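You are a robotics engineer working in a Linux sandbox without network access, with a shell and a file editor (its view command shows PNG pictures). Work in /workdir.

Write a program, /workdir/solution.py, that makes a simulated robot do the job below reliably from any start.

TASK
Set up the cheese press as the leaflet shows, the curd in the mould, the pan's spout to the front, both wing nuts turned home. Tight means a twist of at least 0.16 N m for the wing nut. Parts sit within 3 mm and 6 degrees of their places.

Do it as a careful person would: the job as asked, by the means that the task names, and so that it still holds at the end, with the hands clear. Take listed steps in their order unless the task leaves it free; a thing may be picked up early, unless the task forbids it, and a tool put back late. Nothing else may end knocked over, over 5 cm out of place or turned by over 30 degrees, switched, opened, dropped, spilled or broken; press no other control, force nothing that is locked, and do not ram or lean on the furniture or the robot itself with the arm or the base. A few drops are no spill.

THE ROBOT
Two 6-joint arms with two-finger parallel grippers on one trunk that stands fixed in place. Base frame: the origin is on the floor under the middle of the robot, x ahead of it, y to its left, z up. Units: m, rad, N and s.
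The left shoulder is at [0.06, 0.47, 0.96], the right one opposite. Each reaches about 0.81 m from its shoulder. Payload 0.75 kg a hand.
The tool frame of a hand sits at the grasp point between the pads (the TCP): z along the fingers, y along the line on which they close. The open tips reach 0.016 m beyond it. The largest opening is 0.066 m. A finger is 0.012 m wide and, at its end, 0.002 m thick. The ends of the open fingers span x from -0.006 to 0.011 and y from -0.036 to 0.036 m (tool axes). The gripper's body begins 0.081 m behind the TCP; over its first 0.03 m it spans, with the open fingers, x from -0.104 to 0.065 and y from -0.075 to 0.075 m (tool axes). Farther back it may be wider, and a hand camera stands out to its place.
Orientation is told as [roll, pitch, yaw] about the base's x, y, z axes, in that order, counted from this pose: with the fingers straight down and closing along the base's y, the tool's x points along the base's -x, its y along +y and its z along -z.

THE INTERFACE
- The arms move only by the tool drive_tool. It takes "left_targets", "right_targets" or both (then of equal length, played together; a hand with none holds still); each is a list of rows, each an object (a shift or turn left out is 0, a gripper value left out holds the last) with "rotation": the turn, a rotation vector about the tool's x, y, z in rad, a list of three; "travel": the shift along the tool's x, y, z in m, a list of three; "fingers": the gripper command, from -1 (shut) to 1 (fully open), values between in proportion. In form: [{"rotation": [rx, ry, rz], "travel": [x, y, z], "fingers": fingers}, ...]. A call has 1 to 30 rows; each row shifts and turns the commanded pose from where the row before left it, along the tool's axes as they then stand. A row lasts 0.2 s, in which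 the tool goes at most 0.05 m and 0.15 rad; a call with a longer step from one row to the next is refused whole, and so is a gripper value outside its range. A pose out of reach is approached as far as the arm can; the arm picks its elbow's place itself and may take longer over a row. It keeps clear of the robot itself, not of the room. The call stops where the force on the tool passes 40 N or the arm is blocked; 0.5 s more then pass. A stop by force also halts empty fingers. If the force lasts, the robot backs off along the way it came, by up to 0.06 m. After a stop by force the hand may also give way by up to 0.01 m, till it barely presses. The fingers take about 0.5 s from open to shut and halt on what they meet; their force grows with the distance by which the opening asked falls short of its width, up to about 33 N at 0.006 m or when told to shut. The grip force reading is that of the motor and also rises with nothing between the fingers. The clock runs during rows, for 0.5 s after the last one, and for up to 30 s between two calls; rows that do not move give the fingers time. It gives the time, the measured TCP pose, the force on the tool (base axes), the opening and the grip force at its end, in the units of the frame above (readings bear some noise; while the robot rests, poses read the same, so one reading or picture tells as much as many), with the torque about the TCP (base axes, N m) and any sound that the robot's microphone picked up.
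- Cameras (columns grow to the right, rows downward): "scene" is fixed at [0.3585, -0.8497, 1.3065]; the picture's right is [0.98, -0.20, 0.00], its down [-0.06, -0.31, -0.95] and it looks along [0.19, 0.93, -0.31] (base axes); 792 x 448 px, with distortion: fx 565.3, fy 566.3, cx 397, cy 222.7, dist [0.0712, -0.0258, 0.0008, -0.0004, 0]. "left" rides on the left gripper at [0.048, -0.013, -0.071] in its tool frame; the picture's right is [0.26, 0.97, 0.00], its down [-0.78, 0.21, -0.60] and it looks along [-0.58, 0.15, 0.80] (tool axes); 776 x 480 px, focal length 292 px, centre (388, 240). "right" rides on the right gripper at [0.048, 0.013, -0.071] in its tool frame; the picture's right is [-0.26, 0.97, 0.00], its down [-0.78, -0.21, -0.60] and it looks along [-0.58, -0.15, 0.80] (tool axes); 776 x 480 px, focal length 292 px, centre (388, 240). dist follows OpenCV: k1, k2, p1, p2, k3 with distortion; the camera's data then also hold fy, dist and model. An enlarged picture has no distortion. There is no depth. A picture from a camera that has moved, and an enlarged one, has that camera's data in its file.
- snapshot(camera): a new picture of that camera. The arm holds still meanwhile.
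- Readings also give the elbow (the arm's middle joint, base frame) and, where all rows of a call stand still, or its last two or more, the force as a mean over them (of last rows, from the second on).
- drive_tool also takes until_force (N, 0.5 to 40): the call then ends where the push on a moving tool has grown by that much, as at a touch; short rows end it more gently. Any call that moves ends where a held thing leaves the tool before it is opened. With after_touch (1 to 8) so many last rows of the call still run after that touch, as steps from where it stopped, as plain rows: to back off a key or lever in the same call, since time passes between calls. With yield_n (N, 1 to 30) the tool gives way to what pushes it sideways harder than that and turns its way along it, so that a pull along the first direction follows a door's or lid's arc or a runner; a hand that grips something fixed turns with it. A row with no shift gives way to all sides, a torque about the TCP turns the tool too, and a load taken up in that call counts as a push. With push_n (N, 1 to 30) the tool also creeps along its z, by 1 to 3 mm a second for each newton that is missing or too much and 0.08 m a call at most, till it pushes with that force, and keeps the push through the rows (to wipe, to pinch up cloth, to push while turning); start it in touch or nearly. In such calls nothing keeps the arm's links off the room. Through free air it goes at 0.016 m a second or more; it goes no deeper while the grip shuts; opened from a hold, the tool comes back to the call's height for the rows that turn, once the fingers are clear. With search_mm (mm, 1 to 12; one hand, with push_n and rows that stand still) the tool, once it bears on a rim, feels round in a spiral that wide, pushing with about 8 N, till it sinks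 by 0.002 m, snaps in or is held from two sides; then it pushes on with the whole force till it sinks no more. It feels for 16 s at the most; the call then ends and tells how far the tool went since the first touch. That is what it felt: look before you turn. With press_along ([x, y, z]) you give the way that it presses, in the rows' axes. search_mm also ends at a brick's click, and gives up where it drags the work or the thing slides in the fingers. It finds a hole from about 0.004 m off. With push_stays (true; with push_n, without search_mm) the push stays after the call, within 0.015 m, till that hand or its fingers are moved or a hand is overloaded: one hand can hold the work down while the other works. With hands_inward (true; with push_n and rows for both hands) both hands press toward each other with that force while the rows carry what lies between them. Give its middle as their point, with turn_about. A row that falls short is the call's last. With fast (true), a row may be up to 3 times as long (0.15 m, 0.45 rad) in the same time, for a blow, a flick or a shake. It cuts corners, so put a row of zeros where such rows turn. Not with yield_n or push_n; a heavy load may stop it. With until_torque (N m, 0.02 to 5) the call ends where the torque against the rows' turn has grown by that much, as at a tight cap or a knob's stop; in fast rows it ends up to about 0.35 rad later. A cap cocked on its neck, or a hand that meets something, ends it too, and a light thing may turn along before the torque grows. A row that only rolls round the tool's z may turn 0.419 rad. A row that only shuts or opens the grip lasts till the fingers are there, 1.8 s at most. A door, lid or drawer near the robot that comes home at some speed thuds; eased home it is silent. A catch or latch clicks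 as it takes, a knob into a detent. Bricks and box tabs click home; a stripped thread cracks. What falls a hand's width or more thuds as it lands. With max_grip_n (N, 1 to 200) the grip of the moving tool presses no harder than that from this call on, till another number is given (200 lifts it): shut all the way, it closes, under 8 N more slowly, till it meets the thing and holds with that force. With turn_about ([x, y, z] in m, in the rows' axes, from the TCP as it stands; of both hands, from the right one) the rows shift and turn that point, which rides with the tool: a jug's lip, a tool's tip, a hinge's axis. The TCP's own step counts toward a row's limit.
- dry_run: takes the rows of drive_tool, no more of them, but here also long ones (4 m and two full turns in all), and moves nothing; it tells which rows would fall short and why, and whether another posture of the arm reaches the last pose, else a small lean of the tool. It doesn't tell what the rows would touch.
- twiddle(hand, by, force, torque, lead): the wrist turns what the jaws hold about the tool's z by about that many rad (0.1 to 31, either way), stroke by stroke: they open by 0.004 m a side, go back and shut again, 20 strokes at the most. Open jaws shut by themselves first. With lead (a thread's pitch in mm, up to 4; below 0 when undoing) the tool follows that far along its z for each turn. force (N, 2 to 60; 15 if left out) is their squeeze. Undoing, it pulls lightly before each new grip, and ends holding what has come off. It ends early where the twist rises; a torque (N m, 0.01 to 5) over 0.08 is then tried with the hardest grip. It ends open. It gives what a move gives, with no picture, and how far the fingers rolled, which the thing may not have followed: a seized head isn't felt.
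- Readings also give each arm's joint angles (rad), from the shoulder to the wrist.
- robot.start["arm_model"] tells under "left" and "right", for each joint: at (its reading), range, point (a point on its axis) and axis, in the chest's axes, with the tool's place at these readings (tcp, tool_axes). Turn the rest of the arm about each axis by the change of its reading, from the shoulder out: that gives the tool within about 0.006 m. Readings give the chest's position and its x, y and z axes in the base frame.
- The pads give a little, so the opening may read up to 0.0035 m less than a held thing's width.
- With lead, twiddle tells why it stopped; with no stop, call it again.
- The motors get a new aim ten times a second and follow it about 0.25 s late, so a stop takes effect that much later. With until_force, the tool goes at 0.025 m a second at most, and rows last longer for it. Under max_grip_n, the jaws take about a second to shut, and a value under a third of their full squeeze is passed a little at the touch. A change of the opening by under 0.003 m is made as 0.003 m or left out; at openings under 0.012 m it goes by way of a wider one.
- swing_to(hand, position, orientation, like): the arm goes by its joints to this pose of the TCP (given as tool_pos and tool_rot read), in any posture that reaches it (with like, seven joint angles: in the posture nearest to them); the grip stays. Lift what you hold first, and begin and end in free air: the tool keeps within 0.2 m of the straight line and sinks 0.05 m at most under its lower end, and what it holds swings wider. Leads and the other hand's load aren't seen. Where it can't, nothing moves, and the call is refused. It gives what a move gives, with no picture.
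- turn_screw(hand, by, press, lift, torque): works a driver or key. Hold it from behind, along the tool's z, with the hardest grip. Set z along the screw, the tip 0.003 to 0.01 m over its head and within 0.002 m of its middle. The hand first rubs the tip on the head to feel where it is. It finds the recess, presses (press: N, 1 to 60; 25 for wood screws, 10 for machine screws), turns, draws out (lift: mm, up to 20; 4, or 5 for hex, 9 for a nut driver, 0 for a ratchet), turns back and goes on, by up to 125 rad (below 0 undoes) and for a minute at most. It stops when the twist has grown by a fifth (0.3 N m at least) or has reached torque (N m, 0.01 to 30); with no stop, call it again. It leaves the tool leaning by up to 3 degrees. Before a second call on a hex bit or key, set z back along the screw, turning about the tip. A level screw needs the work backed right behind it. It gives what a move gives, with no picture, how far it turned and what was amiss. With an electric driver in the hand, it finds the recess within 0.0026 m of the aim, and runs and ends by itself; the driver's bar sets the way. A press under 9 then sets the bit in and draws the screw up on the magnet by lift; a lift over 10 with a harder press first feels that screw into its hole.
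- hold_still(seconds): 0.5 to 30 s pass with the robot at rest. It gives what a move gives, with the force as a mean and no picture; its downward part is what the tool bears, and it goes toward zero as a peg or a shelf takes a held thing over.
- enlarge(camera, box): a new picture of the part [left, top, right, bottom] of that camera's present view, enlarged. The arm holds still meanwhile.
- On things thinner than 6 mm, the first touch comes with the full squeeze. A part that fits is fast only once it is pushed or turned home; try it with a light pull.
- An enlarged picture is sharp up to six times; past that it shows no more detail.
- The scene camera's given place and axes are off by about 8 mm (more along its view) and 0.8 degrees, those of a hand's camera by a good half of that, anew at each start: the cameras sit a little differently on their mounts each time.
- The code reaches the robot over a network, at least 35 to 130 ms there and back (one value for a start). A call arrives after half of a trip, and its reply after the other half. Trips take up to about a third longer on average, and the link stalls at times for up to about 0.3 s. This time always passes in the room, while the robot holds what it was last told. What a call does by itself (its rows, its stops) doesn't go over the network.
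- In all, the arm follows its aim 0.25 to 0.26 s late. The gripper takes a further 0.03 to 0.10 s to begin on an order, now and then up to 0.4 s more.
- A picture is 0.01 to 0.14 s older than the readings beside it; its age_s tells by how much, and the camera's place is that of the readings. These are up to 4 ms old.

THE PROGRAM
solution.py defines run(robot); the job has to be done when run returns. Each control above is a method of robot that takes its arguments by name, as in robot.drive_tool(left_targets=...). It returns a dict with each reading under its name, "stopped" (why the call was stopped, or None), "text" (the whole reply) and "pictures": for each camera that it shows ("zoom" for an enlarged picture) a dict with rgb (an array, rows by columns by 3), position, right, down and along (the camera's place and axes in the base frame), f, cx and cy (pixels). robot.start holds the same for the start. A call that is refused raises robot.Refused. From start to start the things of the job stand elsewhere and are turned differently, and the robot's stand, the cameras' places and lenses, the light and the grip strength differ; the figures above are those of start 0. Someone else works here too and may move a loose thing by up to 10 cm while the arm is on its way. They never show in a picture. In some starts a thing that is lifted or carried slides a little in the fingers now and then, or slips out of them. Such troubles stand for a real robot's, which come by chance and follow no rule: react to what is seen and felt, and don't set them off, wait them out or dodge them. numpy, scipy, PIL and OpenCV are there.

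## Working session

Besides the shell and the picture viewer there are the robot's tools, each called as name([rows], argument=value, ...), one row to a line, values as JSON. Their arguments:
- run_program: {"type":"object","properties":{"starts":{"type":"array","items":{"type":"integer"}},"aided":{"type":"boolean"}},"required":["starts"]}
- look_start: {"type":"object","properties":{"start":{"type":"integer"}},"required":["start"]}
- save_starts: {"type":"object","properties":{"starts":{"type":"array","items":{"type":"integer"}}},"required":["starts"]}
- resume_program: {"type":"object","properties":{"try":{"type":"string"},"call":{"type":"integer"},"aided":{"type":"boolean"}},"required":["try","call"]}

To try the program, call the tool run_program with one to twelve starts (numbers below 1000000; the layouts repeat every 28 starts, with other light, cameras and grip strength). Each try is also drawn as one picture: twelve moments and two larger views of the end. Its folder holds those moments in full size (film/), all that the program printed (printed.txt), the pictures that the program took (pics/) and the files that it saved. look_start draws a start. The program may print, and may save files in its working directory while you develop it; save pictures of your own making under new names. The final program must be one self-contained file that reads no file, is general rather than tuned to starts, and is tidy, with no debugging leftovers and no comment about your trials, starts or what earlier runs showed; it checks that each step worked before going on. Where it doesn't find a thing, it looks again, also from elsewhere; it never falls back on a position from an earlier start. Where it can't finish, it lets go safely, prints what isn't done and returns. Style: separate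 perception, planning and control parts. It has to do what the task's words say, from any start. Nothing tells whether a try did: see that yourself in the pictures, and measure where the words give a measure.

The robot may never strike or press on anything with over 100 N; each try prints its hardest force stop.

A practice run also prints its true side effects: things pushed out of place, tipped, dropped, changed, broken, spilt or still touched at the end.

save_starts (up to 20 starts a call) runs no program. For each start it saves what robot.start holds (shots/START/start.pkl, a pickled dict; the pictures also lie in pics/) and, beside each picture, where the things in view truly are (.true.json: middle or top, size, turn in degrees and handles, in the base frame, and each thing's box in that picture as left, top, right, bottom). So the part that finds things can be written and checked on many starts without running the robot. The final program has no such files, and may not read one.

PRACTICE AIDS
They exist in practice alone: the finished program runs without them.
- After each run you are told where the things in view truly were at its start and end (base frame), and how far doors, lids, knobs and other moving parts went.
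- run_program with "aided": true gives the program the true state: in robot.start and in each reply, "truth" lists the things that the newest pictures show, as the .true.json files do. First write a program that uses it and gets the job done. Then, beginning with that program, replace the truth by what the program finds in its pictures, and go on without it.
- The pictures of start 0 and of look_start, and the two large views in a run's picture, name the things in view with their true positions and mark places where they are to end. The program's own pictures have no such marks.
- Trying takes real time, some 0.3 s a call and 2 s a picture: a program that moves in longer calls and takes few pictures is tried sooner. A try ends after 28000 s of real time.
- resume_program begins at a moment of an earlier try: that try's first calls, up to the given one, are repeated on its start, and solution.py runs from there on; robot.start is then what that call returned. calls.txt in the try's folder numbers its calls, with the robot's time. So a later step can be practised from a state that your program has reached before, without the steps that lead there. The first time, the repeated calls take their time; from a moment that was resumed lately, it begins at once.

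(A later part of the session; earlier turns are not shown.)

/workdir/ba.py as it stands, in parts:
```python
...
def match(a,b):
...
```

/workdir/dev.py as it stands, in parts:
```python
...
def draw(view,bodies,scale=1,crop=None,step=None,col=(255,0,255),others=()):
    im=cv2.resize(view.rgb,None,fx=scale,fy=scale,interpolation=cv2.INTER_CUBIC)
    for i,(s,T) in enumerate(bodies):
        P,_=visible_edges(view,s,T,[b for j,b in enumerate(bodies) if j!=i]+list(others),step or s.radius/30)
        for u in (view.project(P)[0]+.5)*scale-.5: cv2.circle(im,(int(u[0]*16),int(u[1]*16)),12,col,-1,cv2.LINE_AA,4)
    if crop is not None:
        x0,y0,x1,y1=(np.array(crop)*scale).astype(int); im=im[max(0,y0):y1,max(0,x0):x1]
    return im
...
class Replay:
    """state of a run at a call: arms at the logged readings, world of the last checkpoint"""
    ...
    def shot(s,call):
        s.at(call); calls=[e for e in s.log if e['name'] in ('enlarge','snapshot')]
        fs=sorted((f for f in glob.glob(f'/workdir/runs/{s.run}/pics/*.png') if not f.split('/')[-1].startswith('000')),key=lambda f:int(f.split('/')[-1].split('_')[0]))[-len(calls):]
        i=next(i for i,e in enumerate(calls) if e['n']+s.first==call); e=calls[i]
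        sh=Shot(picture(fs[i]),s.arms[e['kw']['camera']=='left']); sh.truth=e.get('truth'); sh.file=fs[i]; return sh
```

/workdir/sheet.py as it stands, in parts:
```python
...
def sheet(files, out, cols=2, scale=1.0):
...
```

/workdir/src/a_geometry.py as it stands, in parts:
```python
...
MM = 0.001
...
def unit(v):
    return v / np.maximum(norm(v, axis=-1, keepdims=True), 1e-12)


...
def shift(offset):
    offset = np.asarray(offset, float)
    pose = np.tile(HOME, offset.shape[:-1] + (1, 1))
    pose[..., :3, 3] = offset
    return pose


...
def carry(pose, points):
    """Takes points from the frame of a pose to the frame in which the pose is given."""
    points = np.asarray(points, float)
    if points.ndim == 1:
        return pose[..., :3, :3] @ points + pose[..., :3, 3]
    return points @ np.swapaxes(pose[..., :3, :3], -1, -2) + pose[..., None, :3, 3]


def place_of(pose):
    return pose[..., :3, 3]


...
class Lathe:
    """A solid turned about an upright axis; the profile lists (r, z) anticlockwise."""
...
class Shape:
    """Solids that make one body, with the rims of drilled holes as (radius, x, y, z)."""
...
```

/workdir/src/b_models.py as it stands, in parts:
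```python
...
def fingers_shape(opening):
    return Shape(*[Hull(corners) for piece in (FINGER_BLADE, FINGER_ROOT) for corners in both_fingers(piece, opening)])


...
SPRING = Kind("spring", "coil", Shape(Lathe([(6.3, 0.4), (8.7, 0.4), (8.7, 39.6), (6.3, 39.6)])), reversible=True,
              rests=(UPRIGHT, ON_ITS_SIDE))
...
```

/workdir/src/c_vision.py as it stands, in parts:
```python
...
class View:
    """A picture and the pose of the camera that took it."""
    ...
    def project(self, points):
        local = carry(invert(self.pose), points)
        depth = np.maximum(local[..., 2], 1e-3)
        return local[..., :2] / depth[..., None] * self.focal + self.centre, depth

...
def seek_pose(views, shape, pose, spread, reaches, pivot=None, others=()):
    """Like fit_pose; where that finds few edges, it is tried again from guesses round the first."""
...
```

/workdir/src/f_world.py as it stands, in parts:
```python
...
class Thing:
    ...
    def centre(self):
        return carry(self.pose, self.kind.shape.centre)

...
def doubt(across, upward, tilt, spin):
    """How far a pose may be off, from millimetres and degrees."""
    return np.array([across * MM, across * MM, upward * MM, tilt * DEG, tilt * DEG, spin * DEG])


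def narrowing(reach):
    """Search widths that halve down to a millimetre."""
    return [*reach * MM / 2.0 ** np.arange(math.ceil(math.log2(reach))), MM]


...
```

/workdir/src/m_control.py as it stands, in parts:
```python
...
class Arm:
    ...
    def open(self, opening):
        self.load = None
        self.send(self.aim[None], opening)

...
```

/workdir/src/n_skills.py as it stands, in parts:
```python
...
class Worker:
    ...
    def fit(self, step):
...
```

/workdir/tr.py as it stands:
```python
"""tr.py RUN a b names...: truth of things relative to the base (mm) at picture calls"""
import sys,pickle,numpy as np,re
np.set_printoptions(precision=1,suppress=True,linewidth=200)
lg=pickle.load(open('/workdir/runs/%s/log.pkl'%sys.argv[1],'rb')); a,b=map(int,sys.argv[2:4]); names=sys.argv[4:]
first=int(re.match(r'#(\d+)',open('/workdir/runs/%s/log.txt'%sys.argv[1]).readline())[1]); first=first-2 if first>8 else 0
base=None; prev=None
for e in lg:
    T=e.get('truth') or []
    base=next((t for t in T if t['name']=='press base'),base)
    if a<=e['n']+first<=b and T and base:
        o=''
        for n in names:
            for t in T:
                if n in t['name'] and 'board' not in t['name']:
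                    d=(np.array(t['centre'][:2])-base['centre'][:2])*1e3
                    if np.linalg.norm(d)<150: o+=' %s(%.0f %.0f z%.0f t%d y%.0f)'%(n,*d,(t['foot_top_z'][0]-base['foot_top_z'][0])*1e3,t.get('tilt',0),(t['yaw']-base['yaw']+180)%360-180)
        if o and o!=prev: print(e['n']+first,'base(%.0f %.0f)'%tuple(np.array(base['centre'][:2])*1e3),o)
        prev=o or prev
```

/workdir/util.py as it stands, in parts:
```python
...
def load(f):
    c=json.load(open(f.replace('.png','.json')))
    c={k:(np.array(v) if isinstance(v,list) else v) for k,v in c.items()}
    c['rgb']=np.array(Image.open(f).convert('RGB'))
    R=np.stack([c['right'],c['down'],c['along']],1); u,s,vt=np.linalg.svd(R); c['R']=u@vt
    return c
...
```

View /workdir/start0/pics/000_scene.png

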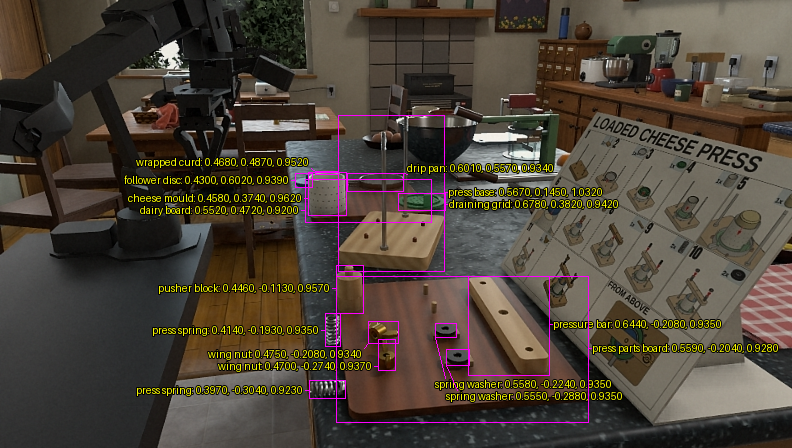

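```bash
cd /workdir && python3 lg.py 025_start12 358 440 -a | cut -c1-150 | head -90; python3 tr.py 025_start12 358 440 spring | head -40
```

```text
  f141 o bar .87 0.9 -1.6 1.2 | -0 -0 0
#359 t558 r909 fit step7:spring
#359 t558 r909 plan_transfer -> [<right lean 30 az 30 at [361 -219 925] c0.0> <right lean 30 az 40 at [374 -121 1087] c0.2 FINAL>] 0s
#359 t558 r909 take spring[361 -219 945] t0 <right lean 30 az 30 at [361 -219 925] c0.0>
  f142 t spring .50 3.6 1.8 -4.1 | -1 0 -12
  f143 t spring .51 0.0 -1.2 0.8 | -0 0 -0
#368 t573 r926 settle 3 [-0.04 -0.48 -0.45]
#369 t574 r927 shut -> 15.9 F [1.7 2.6 0.3]
  f144 l spring .52 -1.8 -0.6 1.3 | 0 -2 -0
#371 t575 r933 plan_transfer -> [<right lean 28 az 40 at [374 -121 1087] c0.1 FINAL>] 0s
#371 t575 r933 insert step7:spring <right lean 28 az 40 at [374 -121 1087] c0.1 FINAL>
  f145 l spring .53 -0.1 0.0 0.2 | 0 0 -0
  f146 p press .63 -0.5 -0.6 0.5 | 0 0 -0
  f147 p press .63 -0.0 0.0 0.0 | 0 0 -0
  f148 l spring .51 0.1 0.1 -0.0 | 0 0 -0
  f149 p press .56 0.2 0.0 -0.3 | 0 0 0
  f150 p press .47 0.0 -0.0 -0.2 | -0 0 0
#379 t585 r951 settle 3 [0.74 0.15 -0.01]
  f151 l spring .45 -0.1 0.1 0.2 | 0 0 -0
  f152 l spring .46 3.1 1.1 -4.8 | 3 -23 -1
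  f153 p press .58 0.1 0.2 -0.0 | 0 0 0
  f154 p press .66 0.0 -0.0 0.1 | -0 -0 -0
  f155 l spring .50 -0.1 0.0 0.3 | -0 0 0
#385 t592 r965 settle 2 [-0.26 0.23 0.94]
  f156 l spring .45 0.0 0.0 0.1 | 0 0 -0
  f157 p press .59 -0.1 -0.0 -0.1 | 0 0 0
  f158 p press .65 0.3 -0.4 -0.5 | -0 0 0
  f159 l spring .50 -0.1 0.1 0.2 | 0 0 -0
#390 t597 r977 settle 1 [0.21 -0.13 0.14]
  f160 l spring .46 -0.1 0.1 0.3 | -0 0 0
  f161 p press .59 -0.2 0.5 0.4 | 0 0 0
  f162 p press .67 0.0 -0.0 0.0 | -0 -0 -0
  f163 l spring .51 0.0 0.0 0.1 | 0 0 -0
#396 t603 r989 settle 2 [-0.4 -0.12 0.05]
  f164 l spring .49 -0.1 0.1 0.2 | 0 0 -0
  f165 p press .59 -0.1 -0.0 0.1 | 0 0 0
  f166 p press .66 0.0 -0.0 -0.1 | -0 -0 -0
  f167 l spring .50 -0.0 0.1 0.2 | 0 0 -0
#401 t608 r1001 settle 1 [0.38 -0.17 -0.07]
  f168 l spring .47 -0.0 0.0 0.2 | 0 0 -0
  f169 p press .59 0.0 0.1 0.1 | 0 0 -0
  f170 p press .66 0.0 -0.0 0.1 | -0 -0 -0
  f171 l spring .50 0.1 0.0 0.1 | 0 0 -0
#406 t613 r1011 !! insert Trouble the spring does not go in
#406 t613 r1011 fit step7:spring
#406 t613 r1011 plan_transfer -> [<right lean 28 az 40 at [373 -121 1087] c0.1 FINAL>] 0s
#406 t613 r1011 insert step7:spring <right lean 28 az 40 at [373 -121 1087] c0.1 FINAL>
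  f172 l spring .52 -0.0 0.1 0.1 | 0 -0 -0
  f173 p press .64 -0.1 -0.0 0.6 | 0 0 -0
  f174 p press .64 -0.0 0.0 0.0 | 0 -0 -0
  f175 l spring .48 0.2 0.0 -0.1 | 0 0 -0
  f176 p press .54 0.1 -0.4 -0.3 | 0 0 0
  f177 p press .49 0.1 -0.0 -0.2 | -0 0 0
#415 t622 r1027 settle 4 [-0.43 1.47 -0.49]
  f178 l spring .46 -0.1 0.1 0.2 | 0 0 -0
  f179 p press .56 -0.1 0.0 0.2 | 0 0 0
  f180 p press .62 -0.2 0.3 0.2 | 0 -0 -0
#419 t625 r1033 settle 3 [0.44 -0.43 0.54]
  f181 l spring .45 -0.0 0.1 0.2 | 0 0 -0
  f182 p press .51 0.2 -0.4 -0.1 | 0 0 -0
  f183 p press .62 -0.1 0.2 -0.1 | 0 -0 -0
  f184 l spring .51 0.0 0.1 0.2 | 0 0 -0
#425 t632 r1045 settle 2 [-0.14 -0.15 -0.36]
  f185 l spring .44 -0.1 0.1 0.3 | 0 0 -0
  f186 l spring .41 2.5 0.3 -1.8 | 0 -11 -0
  f187 p press .48 0.1 -0.2 0.1 | 0 0 0
  f188 p press .62 -0.2 0.3 -0.2 | 0 -0 -0
  f189 l spring .52 -0.0 0.1 0.2 | 0 -0 -0
#430 t637 r1057 settle 1 [0.18 -0.14 -0.29]
  f190 l spring .48 0.0 0.0 0.2 | 0 0 -0
  f191 p press .54 0.3 -0.3 0.1 | 0 0 -0
  f192 p press .64 -0.1 0.2 0.1 | -0 -0 -0
  f193 l spring .50 0.1 0.0 0.2 | 0 0 -0
#435 t642 r1069 settle 1 [0.48 -0.38 -0.79]
  f194 l spring .47 0.0 0.0 0.2 | 0 0 -0
  f195 p press .54 0.1 -0.2 -0.1 | 0 0 0
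  f196 p press .59 -0.2 0.3 0.1 | 0 -0 -0
  f197 l spring .51 0.0 0.1 0.2 | 0 -0 -0
372 base(377 -22)  spring(-60 -97 z260 t1 y160)
374 base(377 -22)  spring(-9 -146 z258 t1 y160)
376 base(377 -22)  spring(-11 -96 z255 t1 y160)
377 base(377 -22)  spring(-9 -97 z242 t1 y160)
378 base(377 -22)  spring(-11 -97 z242 t1 y160)
379 base(377 -22)  spring(-10 -98 z243 t1 y160)
381 base(377 -22)  spring(-12 -98 z235 t1 y160)
383 base(377 -22)  spring(-11 -98 z248 t0 y160)
384 base(377 -22)  spring(-12 -98 z242 t1 y160)
385 base(377 -22)  spring(-11 -98 z245 t0 y160)
387 base(377 -22)  spring(-11 -99 z235 t1 y160)
389 base(377 -22)  spring(-11 -98 z248 t0 y160)
390 base(377 -22)  spring(-11 -97 z243 t1 y160)
392 base(377 -22)  spring(-12 -97 z235 t0 y159)
394 base(377 -22)  spring(-10 -98 z248 t0 y159)
395 base(377 -22)  spring(-11 -99 z243 t1 y159)
396 base(377 -22)  spring(-12 -99 z244 t0 y159)
397 base(377 -22)  spring(-12 -99 z243 t0 y159)
398 base(377 -22)  spring(-13 -99 z235 t0 y160)
400 base(377 -22)  spring(-11 -98 z249 t0 y159)
401 base(377 -22)  spring(-9 -99 z243 t1 y159)
402 base(377 -22)  spring(-10 -99 z243 t1 y159)
403 base(377 -22)  spring(-10 -99 z235 t1 y160)
405 base(377 -22)  spring(-12 -97 z249 t0 y160)
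406 base(377 -22)  spring(-11 -98 z257 t0 y160)
407 base(377 -22)  spring(-57 -71 z256 t1 y160)
409 base(377 -22)  spring(-9 -147 z259 t1 y160)
411 base(377 -22)  spring(-11 -95 z255 t1 y160)
412 base(377 -22)  spring(-9 -98 z241 t1 y160)
413 base(377 -22)  spring(-10 -96 z241 t1 y160)
414 base(377 -22)  spring(-10 -98 z243 t1 y159)
415 base(377 -22)  spring(-11 -97 z243 t0 y160)
417 base(377 -22)  spring(-11 -99 z243 t1 y160)
418 base(377 -22)  spring(-12 -97 z244 t0 y160)
419 base(377 -22)  spring(-11 -99 z244 t0 y160)
421 base(377 -22)  spring(-12 -99 z235 t0 y160)
423 base(377 -22)  spring(-12 -99 z249 t0 y159)
424 base(377 -22)  spring(-11 -98 z242 t1 y159)
425 base(377 -22)  spring(-11 -98 z243 t1 y159)
427 base(377 -22)  spring(-12 -99 z235 t0 y159)
```

```bash
cd /workdir && python3 lg.py 025_start3 284 343 | cut -c1-150; python3 lg.py 025_start21 367 430 | cut -c1-150;  python3 lg.py 025_start10 445 480 | cut -c1-150
```

```text
#285 t467 r766 fit step7:spring
#285 t467 r767 take spring[577 -228 946] t0 <right lean 59 az 89 at [577 -229 926] c0.4>
  f132 t spring .34 1.2 9.0 -3.5 | -7 -1 -0
#289 t476 r779 take spring[578 -219 942] t7 <right lean 52 az -269 at [578 -222 922] c0.7>
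  f133 t spring .35 -0.2 1.3 1.7 | -2 2 10
  f134 t spring .33 -1.6 -2.2 -0.1 | -0 -2 1
  f136 l spring .57 0.7 0.2 -4.9 | 5 -13 -1
#299 t486 r796 put_down <right lean 46 az 79 at [533 -42 916] c0.2>
  f138 l spring .57 0.7 -0.1 1.1 | 4 1 3
  f139 t spring .53 -2.0 0.7 2.0 | -12 -1 -10
#306 t497 r815 take spring[531 -41 938] t12 <left lean 51 az -69 at [531 -45 918] c0.7>
  f140 t spring .29 -0.9 -5.3 1.2 | 5 -2 2
#310 t508 r828 !! take Lost the spring was lost from sight
#310 t508 r828 find_again spring[531 -41 938] t12
#320 t530 r857 fit step7:spring
#320 t530 r857 take spring[531 -47 935] t1 <left lean 51 az -74 at [531 -47 915] c0.7>
  f141 t spring .40 1.7 -4.0 -0.6 | 14 5 -0
#323 t538 r864 !! take Trouble the left arm does not reach there
#323 t538 r864 fit step7:spring
#323 t538 r865 take spring[532 -51 934] t12 <left lean 57 az -75 at [531 -47 915] c0.6>
  f142 t spring .39 0.0 -0.2 -0.1 | -4 -0 -8
  f143 t spring .24 -0.8 0.2 0.2 | 1 -1 -1
#327 t542 r871 !! take Lost the spring was lost from sight
#327 t542 r871 find_again spring[533 -51 934] t8
#336 t562 r897 fit step7:spring
#336 t562 r898 take spring[531 -47 934] t1 <left lean 51 az -74 at [531 -48 914] c0.8>
  f144 t spring .40 1.5 -3.8 0.1 | 14 6 -0
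#339 t570 r907 !! take Trouble the left arm does not reach there
#339 t570 r907 fit step7:spring
#339 t570 r907 take spring[532 -51 934] t13 <left lean 56 az -74 at [530 -47 915] c0.6>
  f145 t spring .39 -0.1 0.1 -0.1 | -5 -1 -8
  f146 t spring .28 -0.8 1.2 1.1 | 1 -1 -0
#343 t574 r915 !! take Lost the spring was lost from sight
#343 t574 r915 Traceback (most recent call last):
#343 t574 r915 end
#368 t581 r963 fit step7:spring
#368 t581 r963 take spring[394 -166 945] t0 <right lean 49 az -239 at [394 -166 925] c0.4>
  f128 t spring .38 -0.9 2.0 -0.3 | 7 3 0
  f129 t spring .33 -0.6 1.5 0.2 | 1 0 0
  f130 l spring .39 -0.3 -0.1 0.6 | 1 3 -1
#381 t599 r986 insert step7:spring <right lean 50 az 52 at [379 18 1088] c0.1 FINAL>
  f132 l spring .42 1.1 1.6 -2.4 | -0 -0 0
  f135 l spring .43 1.1 1.6 -2.4 | -0 -0 0
  f138 l spring .33 1.0 1.5 -2.1 | -0 0 1
  f139 l spring .35 -0.2 0.2 1.0 | 5 -3 1
  f142 l spring .36 1.0 1.4 -2.4 | -0 -0 0
  f145 l spring .48 1.3 1.5 -2.8 | -0 -0 1
  f146 l spring .39 1.0 1.5 -2.4 | -0 -0 0
  f147 l spring .47 -9.9 1.8 -14.8 | 8 -4 -2
  f150 l spring .39 -2.5 0.1 -1.1 | -0 0 0
  f151 l spring .45 1.6 0.6 -10.1 | 5 -10 5
  f154 l spring .45 -0.8 0.2 -2.1 | -0 -6 -0
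  f157 l spring .49 -3.0 -0.1 2.0 | -0 3 0
  f159 l spring .29 -1.8 -1.9 1.8 | -4 0 3
  f160 l spring .56 -0.8 1.2 -14.1 | -1 6 -1
  f162 p press .27 0.3 -0.2 1.0 | 0 -0 -0
  f163 l spring .32 -2.9 0.6 2.0 | 1 3 -1
  f164 l spring .46 9.8 0.8 -16.1 | 3 -24 5
  f166 p press .34 0.5 -0.3 0.9 | 0 -0 -0
#424 t647 r1093 !! insert Trouble the right arm does not reach there
#424 t647 r1093 fit step7:spring
#424 t647 r1124 !! plan_transfer Trouble no way to bring the spring to its place
#424 t647 r1124 fit step7:spring
#424 t647 r1168 !! plan_transfer Trouble no way to bring the spring to its place
#424 t647 r1168 fit step7:spring
#424 t647 r1206 !! plan_transfer Trouble no way to bring the spring to its place
#424 t647 r1206 Traceback (most recent call last):
#424 t647 r1206 end
#446 t664 r1153 fit step7:spring
#446 t664 r1153 take spring[384 -78 946] t2 <left lean 51 az -9 at [385 -77 926] c0.3>
  f221 t spring .37 5.6 -0.3 -0.9 | -0 8 13
#450 t676 r1170 !! take Trouble the left arm does not reach there
#450 t676 r1170 fit step7:spring
#450 t676 r1170 take spring[390 -78 945] t6 <left lean 63 az -12 at [388 -78 925] c0.7>
  f222 t spring .42 3.5 -0.5 -2.0 | -4 -7 -13
  f223 t spring .26 -1.7 -1.4 -0.9 | 0 -1 0
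#454 t681 r1179 !! take Lost the spring was lost from sight
#454 t681 r1179 find_again spring[394 -79 943] t2
#462 t698 r1204 fit step7:spring
#462 t698 r1205 take spring[386 -77 943] t0 <left lean 60 az -15 at [386 -77 923] c0.3>
  f224 t spring .45 8.8 -2.2 -0.9 | -2 2 -0
  f225 t spring .32 -1.8 0.4 0.5 | 0 1 -0
  f226 l spring .36 -1.8 0.1 -1.0 | -2 -5 3
  f227 l spring .39 -1.3 0.0 -1.4 | -1 7 1
#475 t724 r1238 insert step7:spring <left lean 55 az -47 at [387 219 1087] c0.1 FINAL>
  f228 l spring .36 0.2 -0.1 -0.5 | 1 4 -1
  f231 l spring .36 -0.0 -0.2 -0.0 | 0 -1 -1
```

```bash
cd /workdir && cat sheet.py; cat > t61.py <<'E'
import re,sys
from sheet import sheet
fs=[]
for run,ks in (('025_start3',(132,134,136,139,140,141)),('025_start21',(128,130,142,147)),('025_start10',(221,223,224,226)),('025_start12',(142,150))):
    fs+=[f'runs/{run}/fit{k:03d}.jpg' for k in ks]
sheet(fs,'/tmp/a.jpg',4,0.55)
E
python3 t61.py
```

```text
import sys
from PIL import Image, ImageDraw
def sheet(files, out, cols=2, scale=1.0):
    ims=[Image.open(f).convert('RGB') if isinstance(f,str) else Image.fromarray(f) for f in files]
    w=int(max(i.size[0] for i in ims)*scale); h=int(max(i.size[1] for i in ims)*scale)
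    W=Image.new('RGB',(cols*w,((len(ims)+cols-1)//cols)*h))
    for i,im in enumerate(ims):
        im=im.resize((int(im.size[0]*scale),int(im.size[1]*scale)),Image.LANCZOS)
        if isinstance(files[i],str): ImageDraw.Draw(im).text((3,3),files[i].split('/')[-1],fill=(255,255,0))
        W.paste(im,((i%cols)*w,(i//cols)*h))
    W.save(out)
if __name__=='__main__':
    sheet(sys.argv[4:], sys.argv[1], int(sys.argv[2]), float(sys.argv[3]))
```

View /tmp/a.jpg

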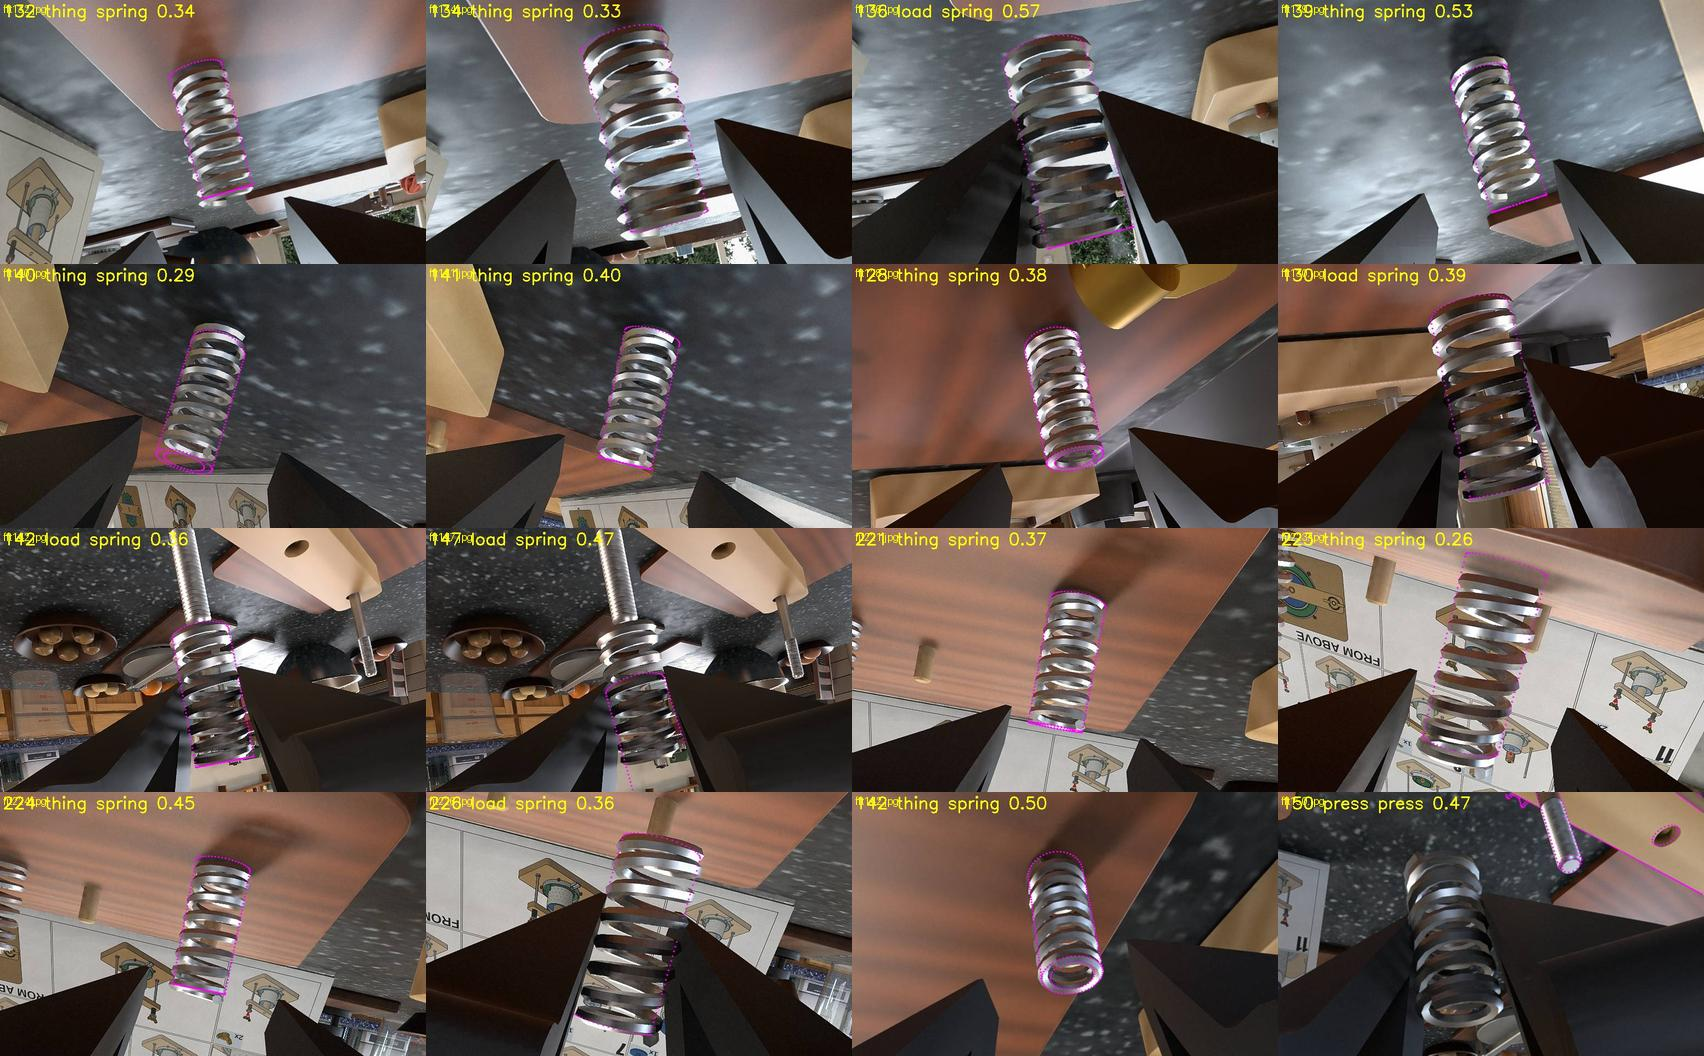

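```bash
cd /workdir && cat > t62.py <<'E'
import os; os.environ['OMP_NUM_THREADS']='1'; os.environ['OPENBLAS_NUM_THREADS']='1'
from dev import *
import re
def cases():
    out=[]
    for run in ['025_start%d'%s for s in (0,3,6,10,12,21)]:
        T=open(f'runs/{run}/log.txt').read().splitlines(); calls=[]
        for l in T:
            m=re.match(r'#(\d+) .*fit(\d+) (\w+) spring v1',l)
            if m and int(m[1]) not in [c for c,_ in calls]: calls.append((int(m[1]),m[3]))
        R=None
        for c,what in calls[:22]:
            R=Replay(run,c); sh=R.shot(c)
            if not sh.truth: continue
            sp=[t for t in sh.truth if t['name']=='press spring']
            if not sp: continue
            t=min(sp,key=lambda t:norm(sh.project(np.array(t['centre']))[0]-sh.size/2))
            out.append((run,c,what,sh,t))
    return out
if __name__=='__main__':
    C=cases(); print(len(C)); print(C[0][4])
    pickle.dump([(r,c,w,dict(rgb=s.rgb,f=s.focal,cx=s.centre[0]+.5,cy=s.centre[1]+.5),s.pose,s.tool,s.opening,t) for r,c,w,s,t in C],open('/tmp/springs.pkl','wb'))
E
time python3 t62.py
```

```text
114
{'name': 'press spring', 'centre': [0.414, -0.193, 0.935], 'size': [0.018, 0.018, 0.04], 'yaw': 90.0, 'tilt': 0, 'foot_top_z': [0.915, 0.955]}
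real	0m34.755s
user	0m31.502s
sys	0m3.141s
```

```bash
cd /workdir && cat > t63.py <<'E'
from dev import *
C=pickle.load(open('/tmp/springs.pkl','rb'))
def mk(c):
    v=View(c[3],c[4]); v.blockers=[(fingers_shape(c[6]),c[5])]; return v
def line(n,d):
    n=int(n/2); k=np.zeros((2*n+1,2*n+1),np.uint8); cv2.line(k,tuple(int(x) for x in np.rint(n-n*d)),tuple(int(x) for x in np.rint(n+n*d)),1); return k
def coil(view,pose):
    ends,depth=view.project(carry(pose,np.outer([0,.04],Z))); d=unit(ends[1]-ends[0]); px=view.focal/depth.mean()*MM; pitch=norm(ends[1]-ends[0])/8
    g=np.log(cv2.GaussianBlur(np.float32(view.rgb).mean(2),(0,0),max(.7,.15*px))+20)
    G=abs(cv2.Sobel(g,-1,1,0)*d[0]+cv2.Sobel(g,-1,0,1)*d[1])/8*max(.7,.15*px)
    k=line(1.2*pitch,d)
    a=cv2.morphologyEx(G,cv2.MORPH_CLOSE,k); b=cv2.morphologyEx(a,cv2.MORPH_OPEN,line(2.5*pitch,d))
    return b
if __name__=='__main__':
    ims=[]
    for c in C[::7][:16]:
        v=mk(c); t=c[7]; pose=shift(t['centre'])@shift([0,0,-.02])
        b=coil(v,pose); im=np.uint8(np.clip(b/(b+.06)*300,0,255))
        ims+=[v.rgb,np.dstack([im]*3)]
        print(c[:3],t['tilt'],end='; ')
    sheet(ims,'/tmp/a.jpg',6,0.38)
E
time python3 t63.py
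```

```text
('025_start0', 293, 'thing') 0; ('025_start0', 314, 'load') 5; ('025_start0', 337, 'load') 5; ('025_start0', 359, 'load') 4; ('025_start3', 310, 'thing') 0; ('025_start6', 440, 'thing') 0; ('025_start6', 468, 'load') 1; ('025_start6', 486, 'load') 18; ('025_start6', 513, 'load') 17; ('025_start10', 452, 'thing') 0; ('025_start10', 482, 'load') 4; ('025_start12', 363, 'thing') 0; ('025_start12', 386, 'load') 0; ('025_start12', 404, 'load') 1; ('025_start12', 428, 'load') 0; ('025_start21', 394, 'load') 7; 
real	0m1.715s
user	0m1.700s
sys	0m0.207s
```

View /tmp/a.jpg

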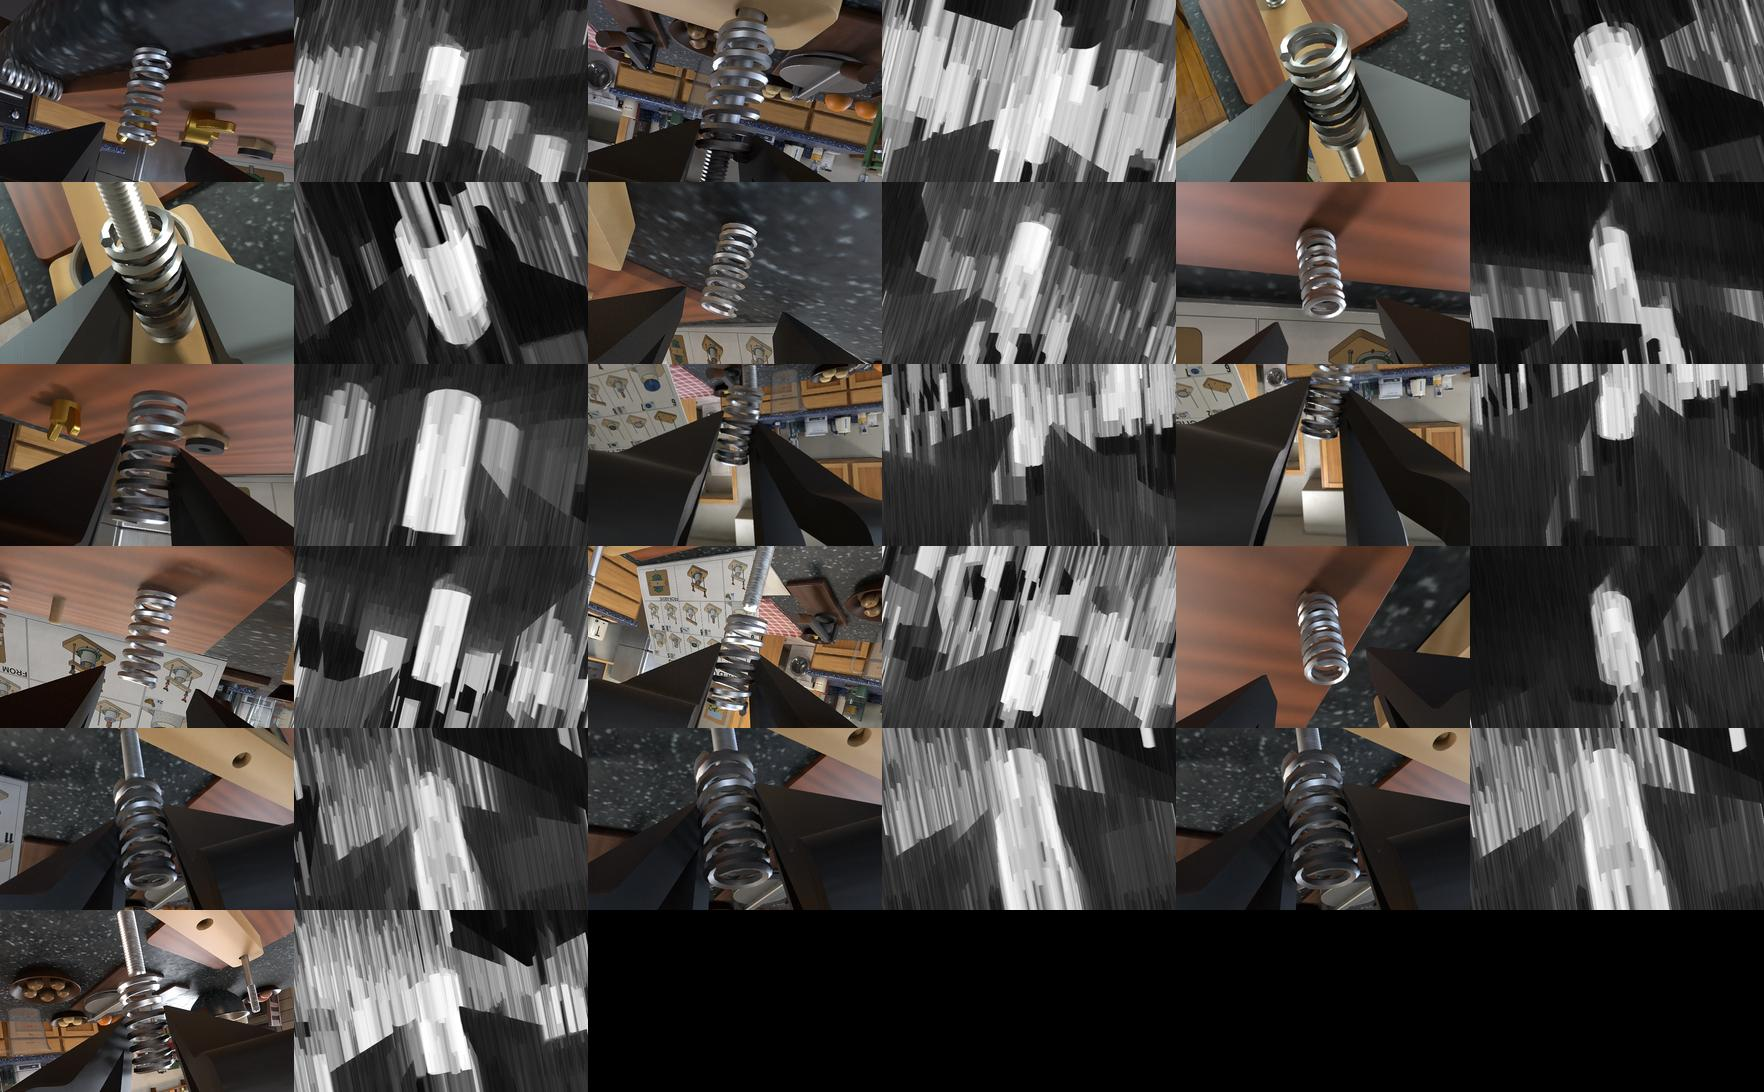

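```bash
cd /workdir && cat > t64.py <<'E'
from t63 import *
def filt(v,pose):
    b=coil(v,pose); w=View(dict(rgb=np.dstack([np.uint8(255*b**2/(b**2+.1**2))]*3),f=v.focal,cx=v.centre[0]+.5,cy=v.centre[1]+.5),v.pose); w.blockers=v.blockers; return w
SH=Shape(Lathe([(0,0),(8.9,0),(8.9,40),(0,40)]))
rng=np.random.default_rng(0); ims=[]
for c in C:
    if c[2]!='thing' or c[7]['tilt']>3: continue
    v=mk(c); t=c[7]; pose=shift(t['centre'])@shift([0,0,-.02])
    p0,s0=seek_pose([filt(v,pose)],SH,pose,doubt(4,4,0,0),narrowing(10)); o='%s %d '%(c[0][4:],c[1])+str((place_of(p0)-place_of(pose))*1e3)
    for raw in (1,0):
        R=[]
        for k in range(5):
            g=shift(rng.normal(0,[3,3,.7])*MM)@p0
            p,s=seek_pose([v if raw else filt(v,g)],SPRING.shape if raw else SH,g,doubt(4,1,0,0),narrowing(10)); R.append([*(place_of(p)-place_of(p0))*1e3,s])
        R=np.array(R); o+=' | err %.1f max %.1f sup %.2f'%(np.median(norm(R[:,:3],axis=1)),norm(R[:,:3],axis=1).max(),R[:,3].mean())
    print(o); ims.append(draw(v,[(SH,p0)]))
sheet(ims[:20],'/tmp/a.jpg',5,0.45)
E
time python3 t64.py
```

```text
start0 293 [1.91 1.44 0.5 ] | err 2.7 max 7.5 sup 0.27 | err 0.0 max 0.4 sup 0.47
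start0 295 [0.98 2.48 0.71] | err 2.6 max 2.6 sup 0.34 | err 0.2 max 0.3 sup 0.55
start3 289 [-0.14 -1.4   4.4 ] | err 4.0 max 5.3 sup 0.22 | err 0.6 max 0.8 sup 0.44
start3 291 [-0.24 -0.25  1.65] | err 3.4 max 7.3 sup 0.24 | err 2.6 max 4.6 sup 0.40
start3 293 [-0.28  1.02  3.05] | err 1.7 max 1.7 sup 0.42 | err 0.9 max 1.1 sup 0.50
start3 306 [-0.21  0.56  5.93] | err 7.7 max 7.8 sup 0.31 | err 2.8 max 2.8 sup 0.48
start3 310 [ 0.39 -2.63  0.81] | err 3.2 max 5.5 sup 0.27 | err 0.1 max 4.6 sup 0.52
start3 323 [ 1.68 -5.61 -1.89] | err 1.6 max 1.7 sup 0.31 | err 0.4 max 3.0 sup 0.50
start3 325 [ 1.99 -6.56 -1.28] | err 1.0 max 1.1 sup 0.33 | err 0.1 max 0.2 sup 0.50
start3 327 [ 0.75 -3.78  0.81] | err 0.6 max 4.6 sup 0.27 | err 0.3 max 1.2 sup 0.64
start3 339 [-0.22 -1.73  0.74] | err 4.0 max 4.0 sup 0.30 | err 0.3 max 0.9 sup 0.54
start3 341 [-0.34 -1.56  1.44] | err 0.5 max 4.9 sup 0.29 | err 0.1 max 6.4 sup 0.50
start3 343 [ 1.75 -8.2  -0.79] | err 1.0 max 7.8 sup 0.28 | err 1.6 max 1.8 sup 0.56
start6 440 [ 9.72 -0.67  0.85] | err 4.1 max 4.4 sup 0.37 | err 0.3 max 4.4 sup 0.42
start6 442 [ 9.19 -1.1   1.85] | err 3.4 max 3.4 sup 0.33 | err 0.5 max 2.2 sup 0.42
start6 455 [15.56  5.92 -7.94] | err 1.1 max 1.4 sup 0.40 | err 0.5 max 0.7 sup 0.51
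start6 459 [ 15.58 -12.7    0.13] | err 5.0 max 6.9 sup 0.23 | err 4.4 max 4.4 sup 0.38
start6 461 [12.39 -8.74 -1.73] | err 2.0 max 5.8 sup 0.29 | err 1.2 max 4.2 sup 0.52
start10 10 [ 0.49 -0.55 -3.95] | err 0.3 max 0.5 sup 0.51 | err 0.2 max 0.4 sup 0.52
start10 12 [ 1.03  0.44 -4.28] | err 0.5 max 0.7 sup 0.53 | err 0.1 max 0.1 sup 0.54
start10 24 [ 0.62 -0.04 -5.26] | err 1.3 max 1.4 sup 0.48 | err 0.2 max 0.8 sup 0.42
start10 450 [ 2.76 -2.96  1.15] | err 2.2 max 4.2 sup 0.31 | err 0.3 max 2.8 sup 0.41
start10 452 [ 3.79 -3.26 -0.99] | err 2.5 max 3.3 sup 0.24 | err 3.2 max 3.5 sup 0.47
start10 454 [ 0.99 -3.11  0.58] | err 5.3 max 7.3 sup 0.28 | err 0.1 max 1.1 sup 0.50
start10 466 [ 8.4  -3.87 -0.25] | err 4.6 max 4.7 sup 0.30 | err 1.4 max 1.5 sup 0.53
start10 468 [ 2.48 -3.16  1.47] | err 3.2 max 3.3 sup 0.32 | err 0.1 max 0.3 sup 0.53
start12 363 [10.06 -0.74 -7.48] | err 3.6 max 7.2 sup 0.41 | err 1.4 max 1.4 sup 0.51
start12 365 [ 5.06 -3.4  -3.26] | err 0.8 max 3.7 sup 0.47 | err 0.1 max 0.7 sup 0.46
start21 372 [-3.71  5.17  0.82] | err 0.8 max 1.3 sup 0.31 | err 0.1 max 0.1 sup 0.51
start21 374 [-2.51  2.87  1.34] | err 1.8 max 1.9 sup 0.31 | err 0.5 max 1.3 sup 0.50
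real	1m16.513s
user	2m25.806s
sys	0m3.423s
```

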